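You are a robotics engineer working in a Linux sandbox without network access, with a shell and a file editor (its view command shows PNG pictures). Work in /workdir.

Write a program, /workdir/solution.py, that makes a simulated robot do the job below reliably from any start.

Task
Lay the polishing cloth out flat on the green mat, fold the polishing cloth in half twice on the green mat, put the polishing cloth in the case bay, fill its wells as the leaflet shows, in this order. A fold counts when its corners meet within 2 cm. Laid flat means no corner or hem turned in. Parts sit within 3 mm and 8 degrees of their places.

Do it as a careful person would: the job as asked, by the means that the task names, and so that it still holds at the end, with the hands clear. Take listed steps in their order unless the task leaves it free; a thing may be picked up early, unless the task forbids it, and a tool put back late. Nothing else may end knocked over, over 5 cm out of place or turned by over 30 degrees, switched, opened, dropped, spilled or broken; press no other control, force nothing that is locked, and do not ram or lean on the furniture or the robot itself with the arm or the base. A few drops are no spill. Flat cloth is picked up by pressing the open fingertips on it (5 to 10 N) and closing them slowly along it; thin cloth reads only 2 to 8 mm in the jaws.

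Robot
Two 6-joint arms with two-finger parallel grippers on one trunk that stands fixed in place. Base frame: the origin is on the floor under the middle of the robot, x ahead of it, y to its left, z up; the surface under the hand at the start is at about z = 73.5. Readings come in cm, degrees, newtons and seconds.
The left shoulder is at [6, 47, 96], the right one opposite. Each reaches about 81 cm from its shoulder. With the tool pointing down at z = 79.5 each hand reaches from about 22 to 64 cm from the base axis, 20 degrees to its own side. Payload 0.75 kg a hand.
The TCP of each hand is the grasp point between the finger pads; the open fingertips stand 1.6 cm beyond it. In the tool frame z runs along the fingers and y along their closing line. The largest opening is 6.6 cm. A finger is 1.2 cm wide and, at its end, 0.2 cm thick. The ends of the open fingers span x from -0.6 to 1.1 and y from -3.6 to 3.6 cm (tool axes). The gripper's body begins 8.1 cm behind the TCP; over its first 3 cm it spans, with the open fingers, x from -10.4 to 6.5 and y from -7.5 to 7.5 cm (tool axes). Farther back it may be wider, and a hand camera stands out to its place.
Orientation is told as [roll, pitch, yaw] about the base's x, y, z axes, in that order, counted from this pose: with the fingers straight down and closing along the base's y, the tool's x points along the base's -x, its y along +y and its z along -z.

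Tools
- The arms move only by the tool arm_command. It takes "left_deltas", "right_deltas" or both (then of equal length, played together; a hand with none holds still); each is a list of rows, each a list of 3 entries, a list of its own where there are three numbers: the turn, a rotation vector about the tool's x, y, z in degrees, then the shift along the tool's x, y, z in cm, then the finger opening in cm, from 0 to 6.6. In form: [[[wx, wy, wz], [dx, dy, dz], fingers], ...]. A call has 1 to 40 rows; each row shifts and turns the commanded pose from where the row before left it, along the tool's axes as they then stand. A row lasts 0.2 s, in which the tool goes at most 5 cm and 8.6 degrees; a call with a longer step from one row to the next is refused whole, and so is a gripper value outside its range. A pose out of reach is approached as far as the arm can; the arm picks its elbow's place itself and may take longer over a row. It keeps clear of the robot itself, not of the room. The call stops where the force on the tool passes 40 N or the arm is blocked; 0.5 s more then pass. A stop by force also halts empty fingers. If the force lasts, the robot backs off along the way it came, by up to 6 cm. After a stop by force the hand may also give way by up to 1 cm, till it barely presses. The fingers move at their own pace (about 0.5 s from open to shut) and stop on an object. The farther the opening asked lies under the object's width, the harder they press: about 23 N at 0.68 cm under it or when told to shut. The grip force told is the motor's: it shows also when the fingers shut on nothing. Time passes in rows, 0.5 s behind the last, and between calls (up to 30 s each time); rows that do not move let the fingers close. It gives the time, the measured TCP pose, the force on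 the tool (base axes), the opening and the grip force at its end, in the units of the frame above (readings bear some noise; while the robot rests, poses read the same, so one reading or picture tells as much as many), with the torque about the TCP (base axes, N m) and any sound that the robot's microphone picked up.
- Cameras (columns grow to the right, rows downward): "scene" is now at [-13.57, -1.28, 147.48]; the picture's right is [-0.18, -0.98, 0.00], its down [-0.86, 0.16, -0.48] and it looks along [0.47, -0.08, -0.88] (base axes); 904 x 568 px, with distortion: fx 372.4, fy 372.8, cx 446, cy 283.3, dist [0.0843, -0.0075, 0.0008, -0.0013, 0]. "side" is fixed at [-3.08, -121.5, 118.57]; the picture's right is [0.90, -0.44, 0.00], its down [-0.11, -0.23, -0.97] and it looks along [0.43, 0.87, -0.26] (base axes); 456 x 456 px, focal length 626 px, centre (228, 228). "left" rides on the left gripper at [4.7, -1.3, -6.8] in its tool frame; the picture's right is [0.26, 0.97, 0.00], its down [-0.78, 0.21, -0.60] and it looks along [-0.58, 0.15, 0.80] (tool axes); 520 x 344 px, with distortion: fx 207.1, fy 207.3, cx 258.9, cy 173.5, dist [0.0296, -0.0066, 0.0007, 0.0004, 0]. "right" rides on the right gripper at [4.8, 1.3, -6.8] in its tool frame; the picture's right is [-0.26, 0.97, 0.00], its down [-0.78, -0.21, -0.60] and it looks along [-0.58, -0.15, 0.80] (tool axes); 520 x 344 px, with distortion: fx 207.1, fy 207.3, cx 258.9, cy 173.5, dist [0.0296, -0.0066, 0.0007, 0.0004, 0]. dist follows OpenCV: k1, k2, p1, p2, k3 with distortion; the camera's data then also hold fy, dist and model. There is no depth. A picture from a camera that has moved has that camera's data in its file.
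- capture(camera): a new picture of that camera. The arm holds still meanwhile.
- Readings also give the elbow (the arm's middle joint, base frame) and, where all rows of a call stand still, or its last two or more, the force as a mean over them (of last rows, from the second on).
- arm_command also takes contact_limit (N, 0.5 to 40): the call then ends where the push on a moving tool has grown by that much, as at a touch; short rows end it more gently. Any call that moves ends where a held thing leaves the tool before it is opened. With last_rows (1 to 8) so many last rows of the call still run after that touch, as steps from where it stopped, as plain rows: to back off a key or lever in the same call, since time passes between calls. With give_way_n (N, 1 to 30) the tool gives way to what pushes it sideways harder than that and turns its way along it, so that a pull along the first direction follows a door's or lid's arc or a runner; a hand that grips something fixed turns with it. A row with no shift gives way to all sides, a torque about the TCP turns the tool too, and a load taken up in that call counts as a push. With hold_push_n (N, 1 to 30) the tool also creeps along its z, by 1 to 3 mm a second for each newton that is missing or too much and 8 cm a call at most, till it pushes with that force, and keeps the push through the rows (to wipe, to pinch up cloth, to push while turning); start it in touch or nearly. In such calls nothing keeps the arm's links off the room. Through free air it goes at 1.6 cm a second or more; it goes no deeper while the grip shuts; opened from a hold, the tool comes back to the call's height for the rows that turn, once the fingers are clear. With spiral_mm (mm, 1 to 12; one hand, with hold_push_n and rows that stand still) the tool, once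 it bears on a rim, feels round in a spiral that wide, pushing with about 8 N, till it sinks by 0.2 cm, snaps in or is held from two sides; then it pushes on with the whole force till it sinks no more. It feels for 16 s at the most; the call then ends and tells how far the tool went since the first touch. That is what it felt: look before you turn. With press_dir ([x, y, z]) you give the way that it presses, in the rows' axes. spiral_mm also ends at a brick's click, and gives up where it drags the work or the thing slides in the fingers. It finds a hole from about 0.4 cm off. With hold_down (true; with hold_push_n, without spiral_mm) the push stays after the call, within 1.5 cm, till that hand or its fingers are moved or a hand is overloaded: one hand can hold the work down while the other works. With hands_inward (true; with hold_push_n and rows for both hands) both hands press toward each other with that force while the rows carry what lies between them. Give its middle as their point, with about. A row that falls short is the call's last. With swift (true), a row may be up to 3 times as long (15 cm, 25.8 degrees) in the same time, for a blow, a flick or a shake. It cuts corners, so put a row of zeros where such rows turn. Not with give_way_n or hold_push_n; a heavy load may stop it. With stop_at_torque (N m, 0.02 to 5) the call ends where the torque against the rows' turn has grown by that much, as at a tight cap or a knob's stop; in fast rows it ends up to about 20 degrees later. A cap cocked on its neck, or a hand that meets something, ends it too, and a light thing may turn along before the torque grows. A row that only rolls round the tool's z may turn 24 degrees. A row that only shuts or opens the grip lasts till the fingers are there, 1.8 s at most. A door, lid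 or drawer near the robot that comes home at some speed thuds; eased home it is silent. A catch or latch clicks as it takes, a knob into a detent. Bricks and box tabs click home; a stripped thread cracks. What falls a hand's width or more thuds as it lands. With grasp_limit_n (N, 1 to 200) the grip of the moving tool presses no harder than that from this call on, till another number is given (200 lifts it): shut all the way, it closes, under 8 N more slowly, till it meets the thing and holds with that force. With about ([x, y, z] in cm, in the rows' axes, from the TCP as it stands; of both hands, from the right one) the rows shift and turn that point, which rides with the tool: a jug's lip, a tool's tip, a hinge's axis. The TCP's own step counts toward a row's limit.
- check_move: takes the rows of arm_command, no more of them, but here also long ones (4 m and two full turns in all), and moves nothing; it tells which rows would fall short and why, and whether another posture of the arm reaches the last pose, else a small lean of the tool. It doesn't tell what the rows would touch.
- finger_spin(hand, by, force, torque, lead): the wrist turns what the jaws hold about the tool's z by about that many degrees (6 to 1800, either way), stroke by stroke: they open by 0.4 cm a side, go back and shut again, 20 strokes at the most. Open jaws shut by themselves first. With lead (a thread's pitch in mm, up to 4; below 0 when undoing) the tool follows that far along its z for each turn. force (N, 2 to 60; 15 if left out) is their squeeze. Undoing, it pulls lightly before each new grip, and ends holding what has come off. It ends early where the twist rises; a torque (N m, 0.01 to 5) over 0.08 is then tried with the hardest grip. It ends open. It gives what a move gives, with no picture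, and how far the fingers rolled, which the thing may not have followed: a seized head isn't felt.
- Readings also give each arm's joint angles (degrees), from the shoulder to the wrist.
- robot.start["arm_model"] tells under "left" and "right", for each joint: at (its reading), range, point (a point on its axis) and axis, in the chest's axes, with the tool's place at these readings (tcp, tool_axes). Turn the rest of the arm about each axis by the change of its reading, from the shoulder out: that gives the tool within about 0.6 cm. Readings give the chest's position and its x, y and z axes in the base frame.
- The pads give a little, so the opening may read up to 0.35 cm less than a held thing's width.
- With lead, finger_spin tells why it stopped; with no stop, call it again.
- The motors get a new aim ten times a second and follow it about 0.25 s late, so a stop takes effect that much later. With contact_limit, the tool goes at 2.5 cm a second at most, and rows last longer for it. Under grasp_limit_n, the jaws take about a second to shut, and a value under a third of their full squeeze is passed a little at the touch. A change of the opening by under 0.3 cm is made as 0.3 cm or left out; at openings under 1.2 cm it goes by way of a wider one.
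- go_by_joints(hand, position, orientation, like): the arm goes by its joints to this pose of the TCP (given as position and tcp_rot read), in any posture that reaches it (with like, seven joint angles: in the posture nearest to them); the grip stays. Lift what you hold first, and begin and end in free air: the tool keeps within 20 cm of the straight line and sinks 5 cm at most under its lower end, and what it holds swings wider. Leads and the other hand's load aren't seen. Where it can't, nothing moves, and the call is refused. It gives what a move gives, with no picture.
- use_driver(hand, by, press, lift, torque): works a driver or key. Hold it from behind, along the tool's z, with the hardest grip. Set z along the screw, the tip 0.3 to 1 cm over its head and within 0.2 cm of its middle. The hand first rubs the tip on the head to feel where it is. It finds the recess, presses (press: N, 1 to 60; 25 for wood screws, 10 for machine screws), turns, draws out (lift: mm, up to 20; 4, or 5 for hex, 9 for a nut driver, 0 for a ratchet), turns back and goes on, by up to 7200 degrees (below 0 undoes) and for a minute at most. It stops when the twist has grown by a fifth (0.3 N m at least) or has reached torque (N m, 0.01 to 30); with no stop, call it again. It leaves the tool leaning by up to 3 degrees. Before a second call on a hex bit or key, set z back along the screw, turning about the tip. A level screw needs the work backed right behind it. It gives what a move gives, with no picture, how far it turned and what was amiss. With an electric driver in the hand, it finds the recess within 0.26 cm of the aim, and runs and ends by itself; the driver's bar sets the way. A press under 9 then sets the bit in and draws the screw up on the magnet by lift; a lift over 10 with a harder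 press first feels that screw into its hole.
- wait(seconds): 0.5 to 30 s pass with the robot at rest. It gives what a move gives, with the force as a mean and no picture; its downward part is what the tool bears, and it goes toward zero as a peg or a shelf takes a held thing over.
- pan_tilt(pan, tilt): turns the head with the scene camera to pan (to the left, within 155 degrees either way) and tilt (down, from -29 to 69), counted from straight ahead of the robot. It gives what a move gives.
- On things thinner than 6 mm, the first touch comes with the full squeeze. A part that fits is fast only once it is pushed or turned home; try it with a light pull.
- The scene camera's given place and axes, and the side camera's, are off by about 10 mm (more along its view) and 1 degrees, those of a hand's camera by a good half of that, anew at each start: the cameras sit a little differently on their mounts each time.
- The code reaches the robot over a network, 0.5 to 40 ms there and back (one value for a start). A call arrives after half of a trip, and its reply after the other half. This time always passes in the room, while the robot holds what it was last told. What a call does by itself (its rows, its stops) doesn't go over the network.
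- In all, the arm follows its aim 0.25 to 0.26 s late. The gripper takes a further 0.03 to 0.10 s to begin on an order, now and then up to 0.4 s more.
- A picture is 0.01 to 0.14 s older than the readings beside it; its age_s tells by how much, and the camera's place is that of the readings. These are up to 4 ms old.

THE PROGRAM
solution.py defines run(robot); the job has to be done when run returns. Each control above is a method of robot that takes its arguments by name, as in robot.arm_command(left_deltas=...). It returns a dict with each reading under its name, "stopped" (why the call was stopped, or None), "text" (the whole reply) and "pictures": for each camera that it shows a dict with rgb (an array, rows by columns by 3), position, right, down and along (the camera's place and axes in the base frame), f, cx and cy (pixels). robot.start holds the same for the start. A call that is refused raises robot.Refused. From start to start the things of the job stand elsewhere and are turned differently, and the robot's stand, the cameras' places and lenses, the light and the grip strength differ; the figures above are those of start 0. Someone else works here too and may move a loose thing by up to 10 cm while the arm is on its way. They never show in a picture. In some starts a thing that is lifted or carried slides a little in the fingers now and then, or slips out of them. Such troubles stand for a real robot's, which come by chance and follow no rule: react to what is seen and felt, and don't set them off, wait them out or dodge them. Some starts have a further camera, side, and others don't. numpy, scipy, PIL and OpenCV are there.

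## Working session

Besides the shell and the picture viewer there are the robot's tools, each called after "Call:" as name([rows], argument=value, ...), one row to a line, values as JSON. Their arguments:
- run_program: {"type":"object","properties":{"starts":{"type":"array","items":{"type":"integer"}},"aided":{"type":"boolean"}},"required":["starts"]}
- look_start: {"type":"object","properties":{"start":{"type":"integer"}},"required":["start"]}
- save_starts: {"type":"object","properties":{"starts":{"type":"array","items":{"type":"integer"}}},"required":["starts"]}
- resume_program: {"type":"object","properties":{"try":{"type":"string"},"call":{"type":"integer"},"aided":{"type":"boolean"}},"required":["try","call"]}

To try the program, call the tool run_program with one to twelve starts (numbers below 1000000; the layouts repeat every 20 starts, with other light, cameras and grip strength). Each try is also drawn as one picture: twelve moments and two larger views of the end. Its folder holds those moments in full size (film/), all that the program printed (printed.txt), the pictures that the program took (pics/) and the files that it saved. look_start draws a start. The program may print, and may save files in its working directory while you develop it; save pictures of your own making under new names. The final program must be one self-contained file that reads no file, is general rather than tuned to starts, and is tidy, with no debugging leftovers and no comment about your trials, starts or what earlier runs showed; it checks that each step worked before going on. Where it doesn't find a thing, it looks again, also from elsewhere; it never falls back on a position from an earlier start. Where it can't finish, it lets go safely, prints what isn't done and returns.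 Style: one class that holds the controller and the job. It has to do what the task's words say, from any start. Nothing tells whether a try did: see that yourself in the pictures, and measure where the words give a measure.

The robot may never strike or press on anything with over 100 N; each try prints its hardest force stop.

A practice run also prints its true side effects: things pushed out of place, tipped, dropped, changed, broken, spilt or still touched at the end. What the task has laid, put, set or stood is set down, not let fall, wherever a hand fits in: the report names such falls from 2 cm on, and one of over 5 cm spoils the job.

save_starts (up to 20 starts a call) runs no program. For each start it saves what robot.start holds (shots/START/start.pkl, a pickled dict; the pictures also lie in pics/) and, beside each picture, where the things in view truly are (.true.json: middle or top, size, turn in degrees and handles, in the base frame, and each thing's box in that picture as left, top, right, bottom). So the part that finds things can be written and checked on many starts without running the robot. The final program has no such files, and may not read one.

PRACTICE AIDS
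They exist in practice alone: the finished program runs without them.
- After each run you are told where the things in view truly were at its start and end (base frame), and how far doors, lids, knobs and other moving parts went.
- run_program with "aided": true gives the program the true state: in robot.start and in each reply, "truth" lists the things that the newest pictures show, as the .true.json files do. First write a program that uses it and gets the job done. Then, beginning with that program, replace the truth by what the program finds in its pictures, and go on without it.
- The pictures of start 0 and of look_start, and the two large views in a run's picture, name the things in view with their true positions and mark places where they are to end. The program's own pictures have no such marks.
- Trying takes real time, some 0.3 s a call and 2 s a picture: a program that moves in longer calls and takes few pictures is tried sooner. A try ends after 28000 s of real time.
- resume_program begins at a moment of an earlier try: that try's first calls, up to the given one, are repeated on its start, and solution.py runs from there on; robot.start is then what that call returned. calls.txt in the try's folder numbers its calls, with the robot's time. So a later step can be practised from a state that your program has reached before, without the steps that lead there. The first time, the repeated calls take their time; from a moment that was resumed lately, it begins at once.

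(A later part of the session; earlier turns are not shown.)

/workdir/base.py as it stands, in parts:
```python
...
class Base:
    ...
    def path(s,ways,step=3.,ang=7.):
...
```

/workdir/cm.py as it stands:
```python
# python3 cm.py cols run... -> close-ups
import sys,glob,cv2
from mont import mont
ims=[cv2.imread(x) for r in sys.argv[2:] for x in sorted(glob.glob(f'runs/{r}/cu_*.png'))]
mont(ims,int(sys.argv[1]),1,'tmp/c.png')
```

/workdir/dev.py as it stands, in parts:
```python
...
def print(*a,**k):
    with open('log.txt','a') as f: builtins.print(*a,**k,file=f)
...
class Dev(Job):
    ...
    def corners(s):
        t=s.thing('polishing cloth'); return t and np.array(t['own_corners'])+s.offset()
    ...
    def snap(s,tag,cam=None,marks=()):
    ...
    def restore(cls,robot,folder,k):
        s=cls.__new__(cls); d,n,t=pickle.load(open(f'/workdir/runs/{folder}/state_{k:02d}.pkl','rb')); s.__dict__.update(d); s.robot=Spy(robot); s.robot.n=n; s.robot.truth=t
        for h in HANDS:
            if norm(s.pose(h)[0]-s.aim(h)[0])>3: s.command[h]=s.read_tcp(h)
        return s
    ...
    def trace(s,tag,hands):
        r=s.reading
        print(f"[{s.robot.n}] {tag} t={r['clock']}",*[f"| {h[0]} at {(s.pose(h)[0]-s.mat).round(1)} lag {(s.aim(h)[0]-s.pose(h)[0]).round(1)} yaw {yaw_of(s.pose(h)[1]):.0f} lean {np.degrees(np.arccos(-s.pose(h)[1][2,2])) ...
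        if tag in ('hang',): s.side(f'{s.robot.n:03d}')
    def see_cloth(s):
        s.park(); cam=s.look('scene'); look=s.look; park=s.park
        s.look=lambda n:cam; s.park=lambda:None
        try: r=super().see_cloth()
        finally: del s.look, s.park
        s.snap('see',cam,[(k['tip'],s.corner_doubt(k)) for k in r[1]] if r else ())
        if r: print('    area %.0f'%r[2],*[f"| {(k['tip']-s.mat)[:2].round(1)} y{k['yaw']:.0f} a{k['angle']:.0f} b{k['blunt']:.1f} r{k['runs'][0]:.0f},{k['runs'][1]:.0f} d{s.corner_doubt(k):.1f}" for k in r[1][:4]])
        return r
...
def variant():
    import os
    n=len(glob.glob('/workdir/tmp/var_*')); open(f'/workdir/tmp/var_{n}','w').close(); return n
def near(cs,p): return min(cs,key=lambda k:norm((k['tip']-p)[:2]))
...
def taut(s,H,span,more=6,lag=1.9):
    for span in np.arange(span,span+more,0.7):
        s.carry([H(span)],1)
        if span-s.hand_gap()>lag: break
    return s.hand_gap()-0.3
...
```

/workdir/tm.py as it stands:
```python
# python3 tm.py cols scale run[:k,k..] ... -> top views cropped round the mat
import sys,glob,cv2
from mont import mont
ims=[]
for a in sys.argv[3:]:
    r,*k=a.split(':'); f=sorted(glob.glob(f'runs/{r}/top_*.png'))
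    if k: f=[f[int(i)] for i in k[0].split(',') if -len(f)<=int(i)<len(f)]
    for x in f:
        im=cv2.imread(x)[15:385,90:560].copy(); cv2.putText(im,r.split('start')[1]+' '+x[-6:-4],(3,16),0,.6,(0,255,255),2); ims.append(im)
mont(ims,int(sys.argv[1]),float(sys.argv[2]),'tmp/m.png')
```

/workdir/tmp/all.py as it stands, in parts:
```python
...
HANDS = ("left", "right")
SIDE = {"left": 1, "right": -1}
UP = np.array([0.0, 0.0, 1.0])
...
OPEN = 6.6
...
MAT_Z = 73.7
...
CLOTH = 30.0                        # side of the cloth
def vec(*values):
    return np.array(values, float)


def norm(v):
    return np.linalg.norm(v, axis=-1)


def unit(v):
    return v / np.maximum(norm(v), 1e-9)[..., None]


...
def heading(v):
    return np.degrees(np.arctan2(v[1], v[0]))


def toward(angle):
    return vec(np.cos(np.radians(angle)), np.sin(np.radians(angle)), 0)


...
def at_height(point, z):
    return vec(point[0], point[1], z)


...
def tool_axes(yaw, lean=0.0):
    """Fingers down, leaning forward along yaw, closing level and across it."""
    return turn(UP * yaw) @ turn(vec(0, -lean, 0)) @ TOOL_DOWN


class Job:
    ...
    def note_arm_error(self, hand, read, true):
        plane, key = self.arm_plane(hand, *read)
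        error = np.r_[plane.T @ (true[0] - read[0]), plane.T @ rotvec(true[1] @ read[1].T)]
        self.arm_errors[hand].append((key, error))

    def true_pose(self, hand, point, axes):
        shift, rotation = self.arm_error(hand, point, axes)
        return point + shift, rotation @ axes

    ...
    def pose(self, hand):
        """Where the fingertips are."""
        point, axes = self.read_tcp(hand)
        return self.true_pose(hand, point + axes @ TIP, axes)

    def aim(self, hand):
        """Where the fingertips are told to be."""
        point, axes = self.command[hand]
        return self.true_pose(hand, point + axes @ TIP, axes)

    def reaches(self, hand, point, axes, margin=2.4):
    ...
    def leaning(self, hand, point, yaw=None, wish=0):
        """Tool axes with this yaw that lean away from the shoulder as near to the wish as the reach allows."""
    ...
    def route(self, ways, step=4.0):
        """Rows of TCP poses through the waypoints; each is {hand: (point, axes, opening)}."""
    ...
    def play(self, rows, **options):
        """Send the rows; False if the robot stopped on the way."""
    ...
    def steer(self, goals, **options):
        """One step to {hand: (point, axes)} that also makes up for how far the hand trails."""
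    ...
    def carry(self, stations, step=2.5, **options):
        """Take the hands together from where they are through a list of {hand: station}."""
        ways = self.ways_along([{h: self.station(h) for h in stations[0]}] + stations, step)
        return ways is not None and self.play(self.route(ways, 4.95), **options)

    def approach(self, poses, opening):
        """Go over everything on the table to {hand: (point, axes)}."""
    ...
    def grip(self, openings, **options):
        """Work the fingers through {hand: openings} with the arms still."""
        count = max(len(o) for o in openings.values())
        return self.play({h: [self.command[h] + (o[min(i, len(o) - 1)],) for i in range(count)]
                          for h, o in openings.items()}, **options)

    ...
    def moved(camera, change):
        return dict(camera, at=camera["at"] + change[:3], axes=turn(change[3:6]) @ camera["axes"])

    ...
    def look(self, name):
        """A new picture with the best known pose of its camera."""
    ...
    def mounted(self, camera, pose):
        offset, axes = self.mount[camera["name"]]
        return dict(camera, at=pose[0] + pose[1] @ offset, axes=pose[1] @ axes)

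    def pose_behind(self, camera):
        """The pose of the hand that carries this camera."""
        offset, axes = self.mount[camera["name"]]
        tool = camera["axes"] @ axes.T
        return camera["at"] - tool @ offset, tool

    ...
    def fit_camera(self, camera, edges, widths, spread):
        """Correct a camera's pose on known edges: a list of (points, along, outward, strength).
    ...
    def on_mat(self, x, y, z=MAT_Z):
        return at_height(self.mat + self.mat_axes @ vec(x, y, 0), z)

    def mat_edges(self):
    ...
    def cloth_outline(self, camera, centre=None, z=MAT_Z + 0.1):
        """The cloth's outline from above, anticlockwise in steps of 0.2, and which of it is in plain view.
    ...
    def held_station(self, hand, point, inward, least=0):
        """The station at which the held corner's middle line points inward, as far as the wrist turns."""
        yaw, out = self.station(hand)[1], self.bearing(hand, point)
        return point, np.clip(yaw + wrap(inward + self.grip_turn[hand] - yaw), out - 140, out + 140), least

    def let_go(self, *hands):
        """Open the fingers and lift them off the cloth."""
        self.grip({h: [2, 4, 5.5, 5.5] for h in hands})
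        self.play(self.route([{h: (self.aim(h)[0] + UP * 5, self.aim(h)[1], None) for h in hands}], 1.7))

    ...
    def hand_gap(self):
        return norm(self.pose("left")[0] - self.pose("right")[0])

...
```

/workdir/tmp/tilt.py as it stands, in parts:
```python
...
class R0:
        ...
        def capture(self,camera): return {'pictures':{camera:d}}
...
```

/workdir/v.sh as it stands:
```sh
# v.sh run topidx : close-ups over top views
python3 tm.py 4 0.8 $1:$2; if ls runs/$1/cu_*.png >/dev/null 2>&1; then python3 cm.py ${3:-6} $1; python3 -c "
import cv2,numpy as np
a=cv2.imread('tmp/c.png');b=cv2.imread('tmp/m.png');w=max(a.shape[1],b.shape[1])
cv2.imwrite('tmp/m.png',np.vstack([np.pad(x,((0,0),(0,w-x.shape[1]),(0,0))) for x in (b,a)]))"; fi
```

View /workdir/tmp/m.png

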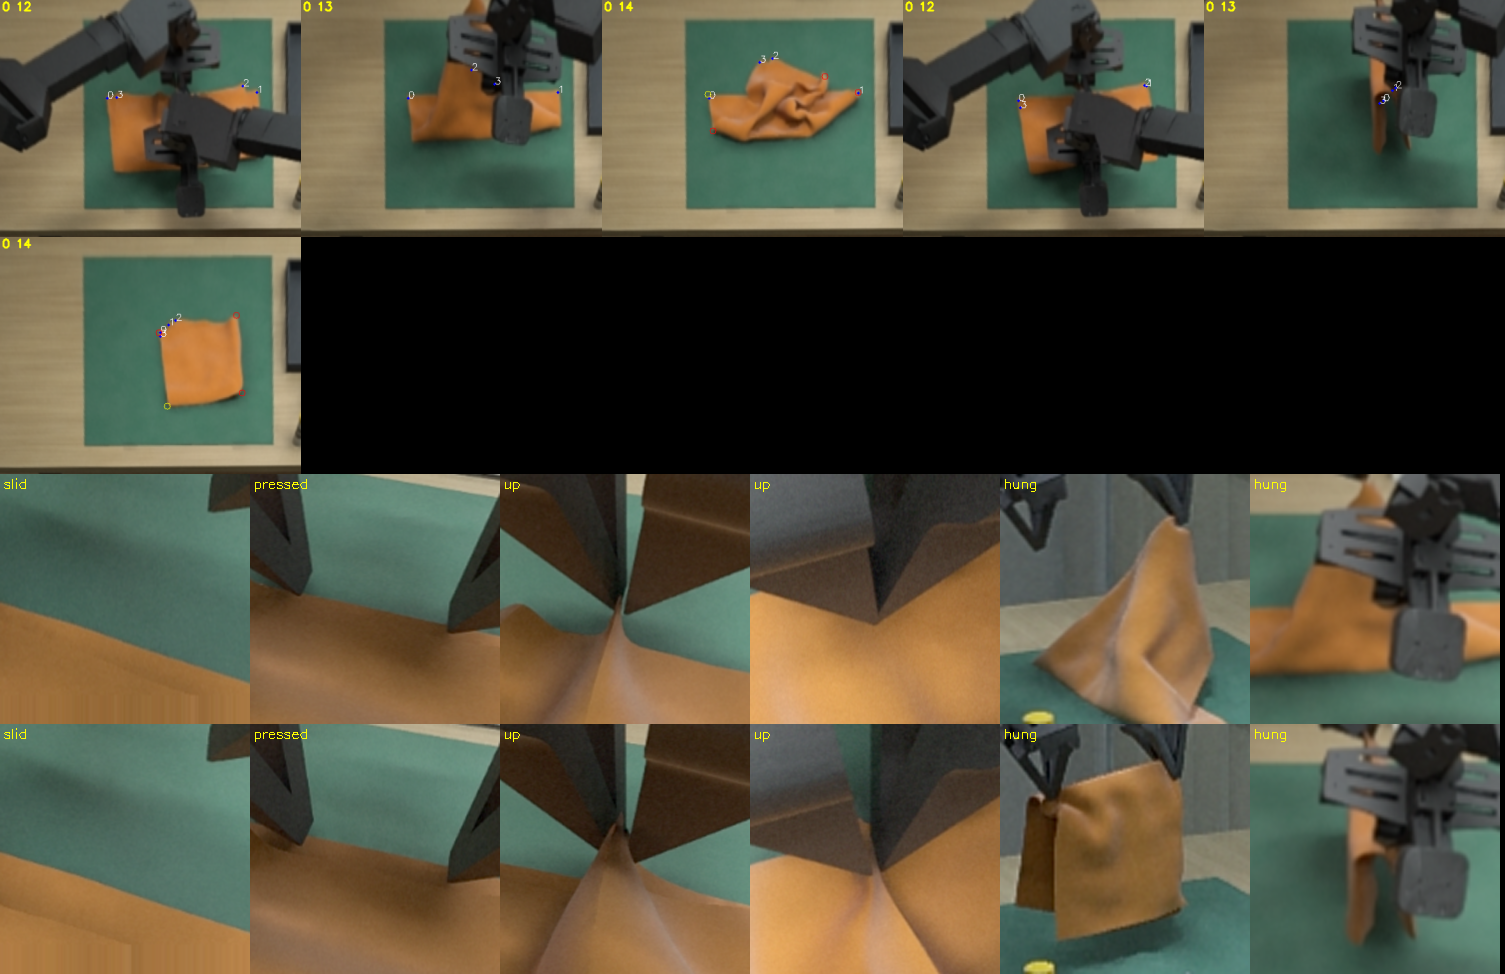

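```bash
cd /workdir; rm -f tmp/var_*; cat > src/50_fold.py <<'EOF'

    # --------------------------------------------------------------- folding

    def level_spot(self, hand, point, yaw, least=0):
        """A pose on the mat with level fingertips that leans along yaw as the reach needs; or None."""
        for lean in range(least, 47, 2):
            spot = at_height(point, MAT_Z + 0.1 + 0.49 * np.sin(np.radians(lean))), tool_axes(yaw, lean)
            if self.reaches(hand, spot[0] - UP * 1.2, spot[1]):
                return spot
        return None

    def look_placed(self, hand):
        """A hand's picture, with the arm's error learnt anew from the mat's edges in it."""
        camera = self.look(hand)
        change, seen = self.fit_camera(camera, self.mat_edges(), (12, 5, 2), vec(0.5, 0.5, 0.4, 1.5, 1.5, 1.5))
        if np.sort(seen.reshape(4, -1).sum(1))[1] >= 5:
            for _ in range(2):
                self.note_arm_error(hand, camera["read"], self.pose_behind(self.moved(camera, change)))
        return self.mounted(camera, self.true_pose(hand, *camera["read"]))

    def edge_middle(self, camera, middle, inward):
        """The middle of a full-length edge of the cloth, as this camera shows it near middle; or None."""
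        outline = self.cloth_outline(camera)
        if outline is None:
            return None
        along = np.cross(UP, inward)
        u, v = ((outline[0][outline[1]] - middle) @ axis for axis in (along, inward))
        parts = [u[(abs(u - end * CLOTH / 2) < 2.5) & (v > 2) & (v < 7)] for end in (1, -1)]
        parts.append(v[(abs(u) < 3) & (abs(v) < 3)])
        if min(len(part) for part in parts) < 8:
            return None
        first, last, edge = (np.median(part) for part in parts)
        return middle + along * (first + last) / 2 + inward * edge

    def ridge_stations(self, centre, across, span, height, least=0):
        """Both hands facing each other on a ridge that runs from right to left with the heading across."""
        return {h: self.held_station(h, at_height(centre + toward(across) * SIDE[h] * span / 2, MAT_Z + height),
                                     across + 90 + 90 * SIDE[h], least) for h in HANDS}
EOF
cat >> dev.py <<'EOF'
def td(s,spots,log=True):
    def err(tag):
        if log: print('   ',tag,*[f"| {h[0]} {(s.pose(h)[0]-p)} F {s.reading[h+'_ft_force'][2]}" for h,(p,R) in spots.items()])
    for height in (3.2, 2.4, 1.8, 1.3, 0.9, 0.6):
        s.steer({h: (point + UP * height, axes) for h, (point, axes) in spots.items()}); err(height)
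    free = {h: s.reading[h + "_ft_force"][2] for h in spots}
    sink = {h: s.pose(h)[0][2] - point[2] + 0.35 for h, (point, _) in spots.items()}
    for _ in range(4):
        s.play(s.route([{h: (s.aim(h)[0] - UP * sink[h], s.aim(h)[1], None) for h in spots}], 0.6)); err('sink')
        sink = {h: 0.3 * (s.reading[h + "_ft_force"][2] - free[h] < 6) for h in spots}
        if not any(sink.values()): break
EOF
cat > solution.py <<'EOF'
import sys; sys.path.insert(0,'/workdir')
from dev import *
from dev import print
def run(robot):
    s=Dev.restore(robot,'015_start0',5)
    o,cs,A=s.see_cloth(); T=lambda x,y:near(cs,s.on_mat(x,y))['tip']; c=s.corners()
    tm={'left':(c[0]+c[3])/2,'right':(c[1]+c[2])/2}
    m={h:(T(-15,15*SIDE[h])+T(15,15*SIDE[h]))/2 for h in HANDS}; ac=unit(m['left']-m['right']); inw={h:-ac*SIDE[h] for h in HANDS}
    s.approach({h:(m[h]+UP*14,s.leaning(h,m[h]+UP*14,heading(inw[h]))) for h in HANDS},OPEN)
    for h in HANDS:
        e=s.edge_middle(s.look_placed(h),m[h],inw[h]); print(h,'head',m[h]-tm[h],'hand',e-tm[h]); m[h]=e
    sp={h:s.level_spot(h,m[h]+inw[h]*1.0,heading(inw[h])) for h in HANDS}
    s.approach({h:(p+UP*4,R) for h,(p,R) in sp.items()},4.8); td(s,sp)
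    s.grip({h:[0,0] for h in sp}); s.play(s.route([{h:(p+UP*2,R,0) for h,(p,R) in sp.items()}],0.8)); s.trace('pinch',sp)
    s.grip_turn={h:0 for h in HANDS}
    c=(m['left']+m['right'])/2; g=s.hand_gap(); H=s.ridge_stations
    s.carry([H(c,heading(ac),g,8),H(c,heading(ac),g,17)],1.5)
    psi=0; n=toward(psi+90); Q=vec(s.mat[0]-2.5,12.5,0)
    print(s.carry([H(Q-n*13,45,g,17,20),H(Q-n*13,psi,g,17,20)],2))
    span=taut(s,lambda sp:H(Q-n*13,psi,sp,16.5,20),g); print('gap',g,'span',span); s.trace('taut',HANDS); s.snap('hung')
    print(s.carry([H(Q-n*19,psi,span,15.5,20),H(Q-n*10,psi,span,8,20),H(Q-n*4,psi,span,3,10),H(Q,psi,span,1,0)],3.5))
    s.trace('laid',HANDS); s.snap('laid')
    s.let_go(*HANDS)
    s.see_cloth(); c=s.corners(); print('off',c[0]-c[3],c[1]-c[2])
EOF
```

```text
(no output)
```

Call:
resume_program(try="015_start0", call=117, aided=true)

```text
start 0: the program ran to its end; ended at 205 s after 30 calls; force stops 0; side effects: none; picture: runs/047_start0/film.png
truly, at the start (base frame, cm): polishing cloth middle [51.6, 38.3, 74.9], its own corners [[55.9, 45.3, 72.0], [48.5, 39.7, 73.6], [42.5, 30.1, 73.6], [62.6, 35.6, 73.6]], 27% lying open; green mat top [51.0, 6.0, 73.7], turned -90.0 degrees; case bay top [56.5, -25.0, 73.9], turned -90.0 degrees; lens spray middle [32.7, -27.9, 77.9], turned 76.0 degrees; dust blower middle [41.3, -27.2, 77.9], turned -83.0 degrees; swab tube middle [33.1, -17.2, 77.3], turned -169.0 degrees; dusting brush middle [42.0, -33.4, 77.1], turned -109.0 degrees; grease pot middle [41.3, -20.6, 75.3], turned 159.0 degrees; colour filter middle [36.6, -38.0, 75.1], turned -121.0 degrees; colour filter middle [49.2, -49.6, 75.1], turned 172.0 degrees; optics care case middle [56.5, -30.0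, 74.7], turned -90.0 degrees; narrow copper plate middle [37.0, -49.5, 74.9], turned -90.0 degrees; wide copper plate middle [37.0, -54.5, 74.9], turned -90.0 degrees; plate rest middle [37.0, -58.5, 74.1], turned 0.0 degrees; wide copper plate middle [37.0, -61.3, 74.9], turned -90.0 degrees; lower cell frame middle [47.0, -60.0, 74.1], turned -90.0 degrees
truly, at the end (base frame, cm): polishing cloth middle [47.1, -1.5, 74.6], its own corners [[62.9, -2.2, 73.8], [33.9, 0.2, 73.8], [32.2, -2.0, 73.8], [61.0, -3.0, 73.8]], 34% lying open; green mat top [51.0, 6.0, 73.7], turned -90.0 degrees; case bay top [56.5, -25.0, 73.9], turned -90.0 degrees; lens spray middle [32.7, -27.9, 77.9], turned 76.0 degrees; dust blower middle [41.3, -27.2, 77.9], turned -83.0 degrees; swab tube middle [33.1, -17.2, 77.3], turned -169.0 degrees; dusting brush middle [42.0, -33.4, 77.1], turned -109.0 degrees; grease pot middle [41.3, -20.6, 75.3], turned 159.0 degrees; colour filter middle [36.6, -38.0, 75.1], turned -121.0 degrees; colour filter middle [49.2, -49.6, 75.1], turned 172.0 degrees; narrow copper plate middle [37.0, -49.5, 74.9], turned -90.0 degrees; wide copper plate middle [37.0, -54.5, 74.9], turned -90.0 degrees; plate rest middle [37.0, -58.5, 74.1], turned 0.0 degrees; wide copper plate middle [37.0, -61.3, 74.9], turned -90.0 degrees; narrow copper plate middle [37.0, -66.7, 74.9], turned -90.0 degrees; lower cell frame middle [47.0, -60.0, 74.1], turned -90.0 degrees
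```

```bash
cd /workdir; r=$(ls runs | tail -1); cut -c1-260 runs/$r/log.txt; sh v.sh $r -4,-3,-2,-1
```

```text
[119] SNAP 6 see t=166.6 [[-16.9, 13.1, 1.1], [-16.0, -15.3, 0.3], [13.7, -15.1, 0.5], [11.4, 14.6, 0.5]] top 75.2 open 0.96
    area 842 | [ 14.1 -15. ] y136 a88 b0.2 r31,32 d0.0 | [12.1 14.8] y-133 a87 b0.4 r32,32 d0.3 | [-15.6 -15.9] y46 a86 b0.5 r32,32 d0.5 | [-15.9  13.7] y-55 a70 b0.4 r32,4 d1.3
left head [ 0.88  0.4  -0.7 ] hand [ 0.56 -0.28 -0.7 ]
right head [ 0.39 -0.26 -0.3 ] hand [ 0.38 -0.3  -0.3 ]
    3.2 | l [0.14 0.01 3.25] F 3.6 | r [0.02 0.12 3.23] F 2.6
    2.4 | l [-0.01 -0.04  2.43] F 2.6 | r [-0.03  0.09  2.41] F 2.8
    1.8 | l [-0.45  0.23  1.41] F 3.0 | r [0.16 0.07 1.94] F 3.0
    1.3 | l [-0.11  0.    1.17] F 3.1 | r [ 0.07 -0.02  1.38] F 3.6
    0.9 | l [ 0.01 -0.1   0.95] F 4.4 | r [-0.38 -0.3   0.34] F 3.3
    0.6 | l [ 0.04 -0.11  0.65] F 3.1 | r [0.03 0.06 0.56] F 1.8
    sink | l [ 0.04 -0.12  0.09] F 9.8 | r [0.17 0.14 0.11] F 6.9
    sink | l [ 0.05 -0.13  0.08] F 9.5 | r [0.18 0.14 0.1 ] F 9.1
[133] pinch t=184.9 | l at [-2.5 12.7  1. ] lag [ 0.4 -0.1  1.1] yaw -88 lean 1 F [2.5, -2.4, -5.4] op 0.29 gf 3.1 | r at [ -1.1 -14.9   0.5] lag [0.3 0.4 1.6] yaw 92 lean 3 F [-1.1, -1.1, -5.1] op 0.29 gf 3.9
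True
gap 27.659736439748464 span 28.50134590741797
[141] taut t=195.6 | l at [12.2 -7.9 16.2] lag [0.9 0.9 0.3] yaw -179 lean 51 F [-21.0, 13.6, 0.6] op 0.29 gf 3.6 | r at [-16.6  -7.7  15.6] lag [-1.5  0.8  0.9] yaw -1 lean 19 F [11.1, 11.3, -0.5] op 0.29 gf 4.0
[142] SNAP 7 hung t=195.6 [[13.3, -8.3, 1.4], [-15.9, -7.5, 0.6], [-16.6, -8.6, 3.6], [12.8, -9.5, 4.9]] top 90.7 open 0.1
False
[142] laid t=195.6 | l at [12.2 -7.9 16.2] lag [0.9 0.9 0.3] yaw -179 lean 51 F [-21.0, 13.6, 0.6] op 0.29 gf 3.6 | r at [-16.6  -7.7  15.6] lag [-1.5  0.8  0.9] yaw -1 lean 19 F [11.1, 11.3, -0.5] op 0.29 gf 4.0
[143] SNAP 8 laid t=195.6 [[13.3, -8.3, 1.4], [-15.9, -7.5, 0.6], [-16.6, -8.5, 3.6], [12.8, -9.6, 4.9]] top 90.7 open 0.1
[147] SNAP 9 see t=205.2 [[11.9, -8.2, 0.1], [-17.1, -5.8, 0.1], [-18.8, -8.0, 0.1], [10.0, -9.0, 0.1]] top 77.2 open 0.34
    area 300 | [-18.8 -11.8] y41 a90 b0.6 r32,9 d0.8 | [-18.9  -3.2] y-42 a93 b0.6 r9,31 d1.0 | [11.  -2.6] y-124 a123 b0.2 r21,4 d1.9 | [ 12.2 -12.5] y128 a60 b1.4 r11,7 d3.9
off [1.9 0.8 0. ] [1.7 2.2 0. ]
```

View /workdir/tmp/m.png

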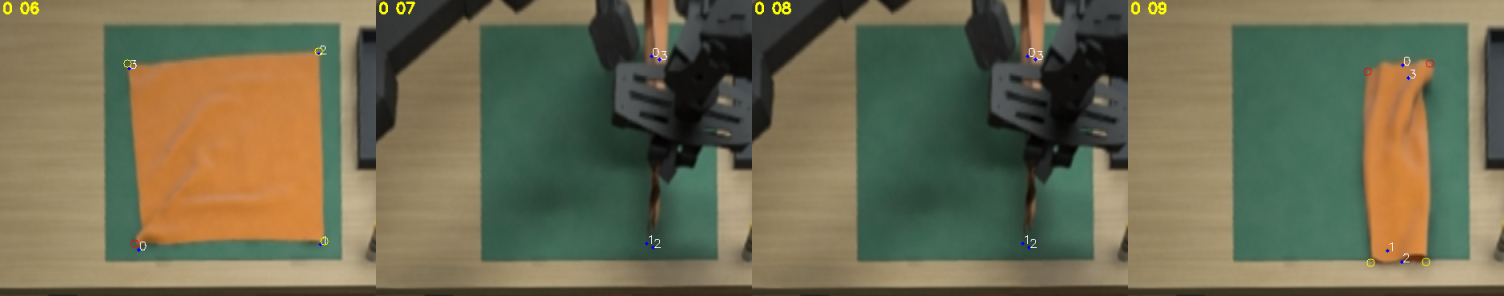

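```bash
cd /workdir; rm -f tmp/var_*; cat >> dev.py <<'EOF'
def truth(s):
    s.robot.capture(camera='scene'); return s.corners()
def roll(s,h): return np.degrees(np.arcsin(s.pose(h)[1][2,1]*np.sign(s.pose(h)[1][0,1])))
EOF
cat > solution.py <<'EOF'
import sys; sys.path.insert(0,'/workdir')
from dev import *
from dev import print
def run(robot):
    s=Dev.restore(robot,'015_start0',5); v=variant()
    o,cs,A=s.see_cloth(); T=lambda x,y:near(cs,s.on_mat(x,y))['tip']; c=s.corners()
    tm={'left':(c[0]+c[3])/2,'right':(c[1]+c[2])/2}
    m={h:(T(-15,15*SIDE[h])+T(15,15*SIDE[h]))/2 for h in HANDS}; ac=unit(m['left']-m['right']); inw={h:-ac*SIDE[h] for h in HANDS}
    s.approach({h:(m[h]+UP*14,s.leaning(h,m[h]+UP*14,heading(inw[h]))) for h in HANDS},OPEN)
    for h in HANDS:
        e=s.edge_middle(s.look_placed(h),m[h],inw[h]); m[h]=e
    def rep(tag):
        c=truth(s); out=[]
        for h,(i,j) in (('left',(0,3)),('right',(1,2))):
            p=s.pose(h)[0]; out.append(f"| {h[0]} x {p[0]-s.mat[0]:.2f} z {p[2]-MAT_Z:.2f} near {c[i][0]-s.mat[0]:.1f} far {c[j][0]-s.mat[0]:.1f} d {norm(c[i]-p):.2f} {norm(c[j]-p):.2f} roll {roll(s,h):.1f} Fz {s.reading[h+'_ft_force'][2]} op {s.reading[h+'_opening']}")
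        print(tag,*out)
    sp={h:s.level_spot(h,m[h]+inw[h]*1.0,heading(inw[h])) for h in HANDS}
    op=(4.8,4.8,3.2)[v]
    s.approach({h:(p+UP*4,R) for h,(p,R) in sp.items()},op); td(s,sp,False); rep('pressed')
    if v>0:
        s.play(s.route([{h:(s.aim(h)[0]-UP*0.8,s.aim(h)[1],None) for h in HANDS}],0.4)); rep('harder')
    for o in np.arange(op-0.8,0.5,-0.8):
        s.grip({h:[o,o] for h in sp}); rep(f'{o:.1f}')
    s.grip({h:[0,0] for h in sp}); rep('shut')
    s.play(s.route([{h:(p+UP*2,R,0) for h,(p,R) in sp.items()}],0.8)); rep('up')
    s.grip_turn={h:0 for h in HANDS}
    c=(m['left']+m['right'])/2; g=s.hand_gap(); H=s.ridge_stations
    s.carry([H(c,heading(ac),g,8)],1.5); rep('8'); s.carry([H(c,heading(ac),g,17)],1.5); rep('17')
    s.snap('hung')
EOF
```

```text
(no output)
```

Call:
resume_program(try="015_start0", call=117, aided=true)

```text
start 0: the program ran to its end; ended at 191 s after 34 calls; force stops 0; side effects: cc cloth is still touched; picture: runs/048_start0/film.png
truly, at the start (base frame, cm): polishing cloth middle [51.6, 38.3, 74.9], its own corners [[55.9, 45.3, 72.0], [48.5, 39.7, 73.6], [42.5, 30.1, 73.6], [62.6, 35.6, 73.6]], 27% lying open; green mat top [51.0, 6.0, 73.7], turned -90.0 degrees; case bay top [56.5, -25.0, 73.9], turned -90.0 degrees; lens spray middle [32.7, -27.9, 77.9], turned 76.0 degrees; dust blower middle [41.3, -27.2, 77.9], turned -83.0 degrees; swab tube middle [33.1, -17.2, 77.3], turned -169.0 degrees; dusting brush middle [42.0, -33.4, 77.1], turned -109.0 degrees; grease pot middle [41.3, -20.6, 75.3], turned 159.0 degrees; colour filter middle [36.6, -38.0, 75.1], turned -121.0 degrees; colour filter middle [49.2, -49.6, 75.1], turned 172.0 degrees; optics care case middle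 [56.5, -30.0, 74.7], turned -90.0 degrees; narrow copper plate middle [37.0, -49.5, 74.9], turned -90.0 degrees; wide copper plate middle [37.0, -54.5, 74.9], turned -90.0 degrees; plate rest middle [37.0, -58.5, 74.1], turned 0.0 degrees; wide copper plate middle [37.0, -61.3, 74.9], turned -90.0 degrees; lower cell frame middle [47.0, -60.0, 74.1], turned -90.0 degrees
truly, at the end (base frame, cm): polishing cloth middle [49.6, 5.0, 82.9], its own corners [[49.3, 19.2, 74.4], [49.2, -10.0, 76.3], [50.7, -9.2, 76.1], [49.6, 20.2, 77.7]], 8% lying open; green mat top [51.0, 6.0, 73.7], turned -90.0 degrees; case bay top [56.5, -25.0, 73.9], turned -90.0 degrees; lens spray middle [32.7, -27.9, 77.9], turned 76.0 degrees; dust blower middle [41.3, -27.2, 77.9], turned -83.0 degrees; swab tube middle [33.1, -17.2, 77.3], turned -169.0 degrees; dusting brush middle [42.0, -33.4, 77.1], turned -109.0 degrees; grease pot middle [41.3, -20.6, 75.3], turned 159.0 degrees; colour filter middle [36.6, -38.0, 75.1], turned -121.0 degrees; colour filter middle [49.2, -49.6, 75.1], turned 172.0 degrees; optics care case middle [56.5, -30.0, 74.7], turned -90.0 degrees; leaflet middle [85.7, -16.8, 86.8], turned -86.0 degrees
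```

Call:
resume_program(try="015_start0", call=117, aided=true)

```text
start 0: the program ran to its end; ended at 196 s after 36 calls; force stops 0; side effects: cc cloth is still touched; picture: runs/049_start0/film.png
truly, at the start (base frame, cm): polishing cloth middle [51.6, 38.3, 74.9], its own corners [[55.9, 45.3, 72.0], [48.5, 39.7, 73.6], [42.5, 30.1, 73.6], [62.6, 35.6, 73.6]], 27% lying open; green mat top [51.0, 6.0, 73.7], turned -90.0 degrees; case bay top [56.5, -25.0, 73.9], turned -90.0 degrees; lens spray middle [32.7, -27.9, 77.9], turned 76.0 degrees; dust blower middle [41.3, -27.2, 77.9], turned -83.0 degrees; swab tube middle [33.1, -17.2, 77.3], turned -169.0 degrees; dusting brush middle [42.0, -33.4, 77.1], turned -109.0 degrees; grease pot middle [41.3, -20.6, 75.3], turned 159.0 degrees; colour filter middle [36.6, -38.0, 75.1], turned -121.0 degrees; colour filter middle [49.2, -49.6, 75.1], turned 172.0 degrees; optics care case middle [56.5, -30.0, 74.7], turned -90.0 degrees; narrow copper plate middle [37.0, -49.5, 74.9], turned -90.0 degrees; wide copper plate middle [37.0, -54.5, 74.9], turned -90.0 degrees; plate rest middle [37.0, -58.5, 74.1], turned 0.0 degrees; wide copper plate middle [37.0, -61.3, 74.9], turned -90.0 degrees; lower cell frame middle [47.0, -60.0, 74.1], turned -90.0 degrees
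truly, at the end (base frame, cm): polishing cloth middle [49.7, 5.1, 82.5], its own corners [[50.4, 19.4, 74.4], [51.3, -9.6, 75.7], [51.8, -8.9, 75.6], [50.2, 20.3, 77.7]], 11% lying open; green mat top [51.0, 6.0, 73.7], turned -90.0 degrees; case bay top [56.5, -25.0, 73.9], turned -90.0 degrees; lens spray middle [32.7, -27.9, 77.9], turned 76.0 degrees; dust blower middle [41.3, -27.2, 77.9], turned -83.0 degrees; swab tube middle [33.1, -17.2, 77.3], turned -169.0 degrees; dusting brush middle [42.0, -33.4, 77.1], turned -109.0 degrees; grease pot middle [41.3, -20.6, 75.3], turned 159.0 degrees; colour filter middle [36.6, -38.0, 75.1], turned -121.0 degrees; colour filter middle [49.2, -49.6, 75.1], turned 172.0 degrees; optics care case middle [56.5, -30.0, 74.7], turned -90.0 degrees; leaflet middle [85.7, -16.8, 86.8], turned -86.0 degrees
```

```bash
cd /workdir; for r in $(ls runs | tail -2); do tail -n +3 runs/$r/log.txt | cut -c1-260; done
```

```text
pressed | l x -2.22 z 0.17 near -16.9 far 11.4 d 14.72 13.78 roll -0.0 Fz 11.3 op 4.78 | r x -0.75 z 0.23 near -16.0 far 13.7 d 15.28 14.47 roll -0.0 Fz 8.2 op 4.82
4.0 | l x -2.07 z 0.13 near -16.8 far 11.4 d 14.76 13.64 roll 0.3 Fz 10.6 op 3.87 | r x -0.70 z 0.22 near -15.6 far 13.4 d 14.94 14.13 roll -0.1 Fz 7.6 op 3.9
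3.2 | l x -1.98 z 0.17 near -16.6 far 11.1 d 14.66 13.24 roll 0.5 Fz 9.6 op 3.23 | r x -0.66 z 0.24 near -14.9 far 12.6 d 14.32 13.30 roll -0.1 Fz 5.8 op 3.2
2.4 | l x -1.94 z 0.16 near -16.4 far 10.9 d 14.51 13.03 roll 0.6 Fz 11.0 op 2.34 | r x -0.73 z 0.22 near -14.9 far 12.7 d 14.25 13.47 roll -0.1 Fz 5.9 op 2.45
  [139] STOP stopped in row 1 (right hand): the held thing left the tool; the commanded pose is now the measured one
1.6 | l x -1.70 z 0.20 near -16.0 far 10.4 d 14.36 12.29 roll 0.8 Fz 2.6 op 1.6 | r x -0.71 z 0.22 near -14.4 far 12.2 d 13.80 12.95 roll 0.1 Fz 1.3 op 1.52
0.8 | l x -1.65 z 0.23 near -16.0 far 10.4 d 14.42 12.25 roll 0.9 Fz 1.0 op 0.67 | r x -0.73 z 0.24 near -14.2 far 12.2 d 13.59 12.97 roll 0.1 Fz 0.5 op 0.72
shut | l x -1.71 z 0.24 near -16.1 far 10.1 d 14.43 12.01 roll 0.7 Fz 0.3 op 0.24 | r x -0.65 z 0.26 near -13.9 far 12.3 d 13.38 12.99 roll 0.2 Fz 0.2 op 0.26
up | l x -2.19 z 1.30 near -16.1 far 9.5 d 13.96 11.89 roll -0.2 Fz -5.1 op 0.24 | r x -1.04 z 1.08 near -13.9 far 12.4 d 12.98 13.45 roll -0.6 Fz -5.5 op 0.26
8 | l x -2.54 z 6.87 near -14.7 far 6.1 d 13.73 10.93 roll -1.1 Fz -5.0 op 0.24 | r x -1.25 z 6.83 near -12.2 far 9.2 d 12.92 12.22 roll 0.7 Fz -4.0 op 0.26
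17 | l x -2.33 z 15.67 near -1.0 far -0.9 d 14.94 11.83 roll -1.2 Fz -5.3 op 0.24 | r x -0.88 z 16.12 near -1.5 far -0.2 d 13.59 13.64 roll 5.6 Fz 1.2 op 0.26
[151] SNAP 7 hung t=191.2 [[-1.6, 13.2, 0.7], [-1.7, -16.0, 2.6], [-0.2, -15.2, 2.4], [-1.4, 14.2, 4.0]] top 90.9 open 0.08
pressed | l x -1.96 z 0.18 near -16.9 far 11.4 d 14.98 13.54 roll 0.6 Fz 12.0 op 4.82 | r x -0.55 z 0.24 near -15.9 far 13.7 d 15.38 14.27 roll 0.2 Fz 10.9 op 4.86
harder | l x -1.87 z 0.11 near -16.9 far 11.4 d 15.08 13.45 roll 0.7 Fz 22.7 op 4.91 | r x -0.38 z 0.19 near -15.9 far 13.7 d 15.56 14.10 roll 0.4 Fz 19.5 op 4.98
4.0 | l x -2.01 z 0.12 near -16.9 far 11.3 d 14.94 13.51 roll 0.5 Fz 24.0 op 4.22 | r x -0.47 z 0.19 near -15.7 far 13.5 d 15.28 14.01 roll 0.3 Fz 18.2 op 4.18
3.2 | l x -2.02 z 0.10 near -16.7 far 10.9 d 14.73 13.16 roll 0.4 Fz 23.2 op 3.42 | r x -0.48 z 0.19 near -15.3 far 13.1 d 14.91 13.63 roll 0.4 Fz 17.8 op 3.38
2.4 | l x -1.98 z 0.12 near -16.6 far 10.5 d 14.69 12.73 roll 0.6 Fz 22.2 op 2.61 | r x -0.54 z 0.20 near -14.9 far 12.7 d 14.48 13.29 roll 0.2 Fz 18.7 op 2.58
1.6 | l x -1.95 z 0.12 near -16.3 far 10.1 d 14.45 12.32 roll 0.8 Fz 22.5 op 1.79 | r x -0.47 z 0.18 near -14.5 far 12.3 d 14.18 12.85 roll 0.3 Fz 17.1 op 1.74
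0.8 | l x -1.94 z 0.12 near -16.0 far 10.0 d 14.18 12.22 roll 0.9 Fz 21.0 op 0.94 | r x -0.48 z 0.19 near -14.1 far 12.2 d 13.80 12.78 roll 0.6 Fz 15.6 op 1.02
shut | l x -1.69 z 0.13 near -16.0 far 9.9 d 14.42 11.87 roll 1.4 Fz 20.6 op 0.32 | r x -0.57 z 0.17 near -13.8 far 12.2 d 13.44 12.87 roll 0.6 Fz 16.0 op 0.35
up | l x -2.40 z 1.28 near -16.4 far 9.2 d 14.07 11.84 roll -0.4 Fz -4.4 op 0.27 | r x -1.32 z 0.32 near -14.0 far 12.2 d 12.74 13.52 roll -1.4 Fz -5.8 op 0.27
8 | l x -2.60 z 6.82 near -15.2 far 6.1 d 14.15 11.07 roll -1.4 Fz -6.1 op 0.27 | r x -0.77 z 6.59 near -11.8 far 10.1 d 12.87 12.47 roll 2.3 Fz -3.3 op 0.27
17 | l x -2.42 z 15.64 near -0.5 far -0.4 d 15.09 11.95 roll -1.6 Fz -5.4 op 0.27 | r x -0.78 z 15.55 near 0.3 far 0.8 d 13.63 13.74 roll 5.2 Fz -1.6 op 0.27
[153] SNAP 7 hung t=195.8 [[-0.6, 13.4, 0.7], [0.3, -15.6, 2.0], [0.8, -14.9, 1.9], [-0.7, 14.3, 4.0]] top 90.5 open 0.11
```

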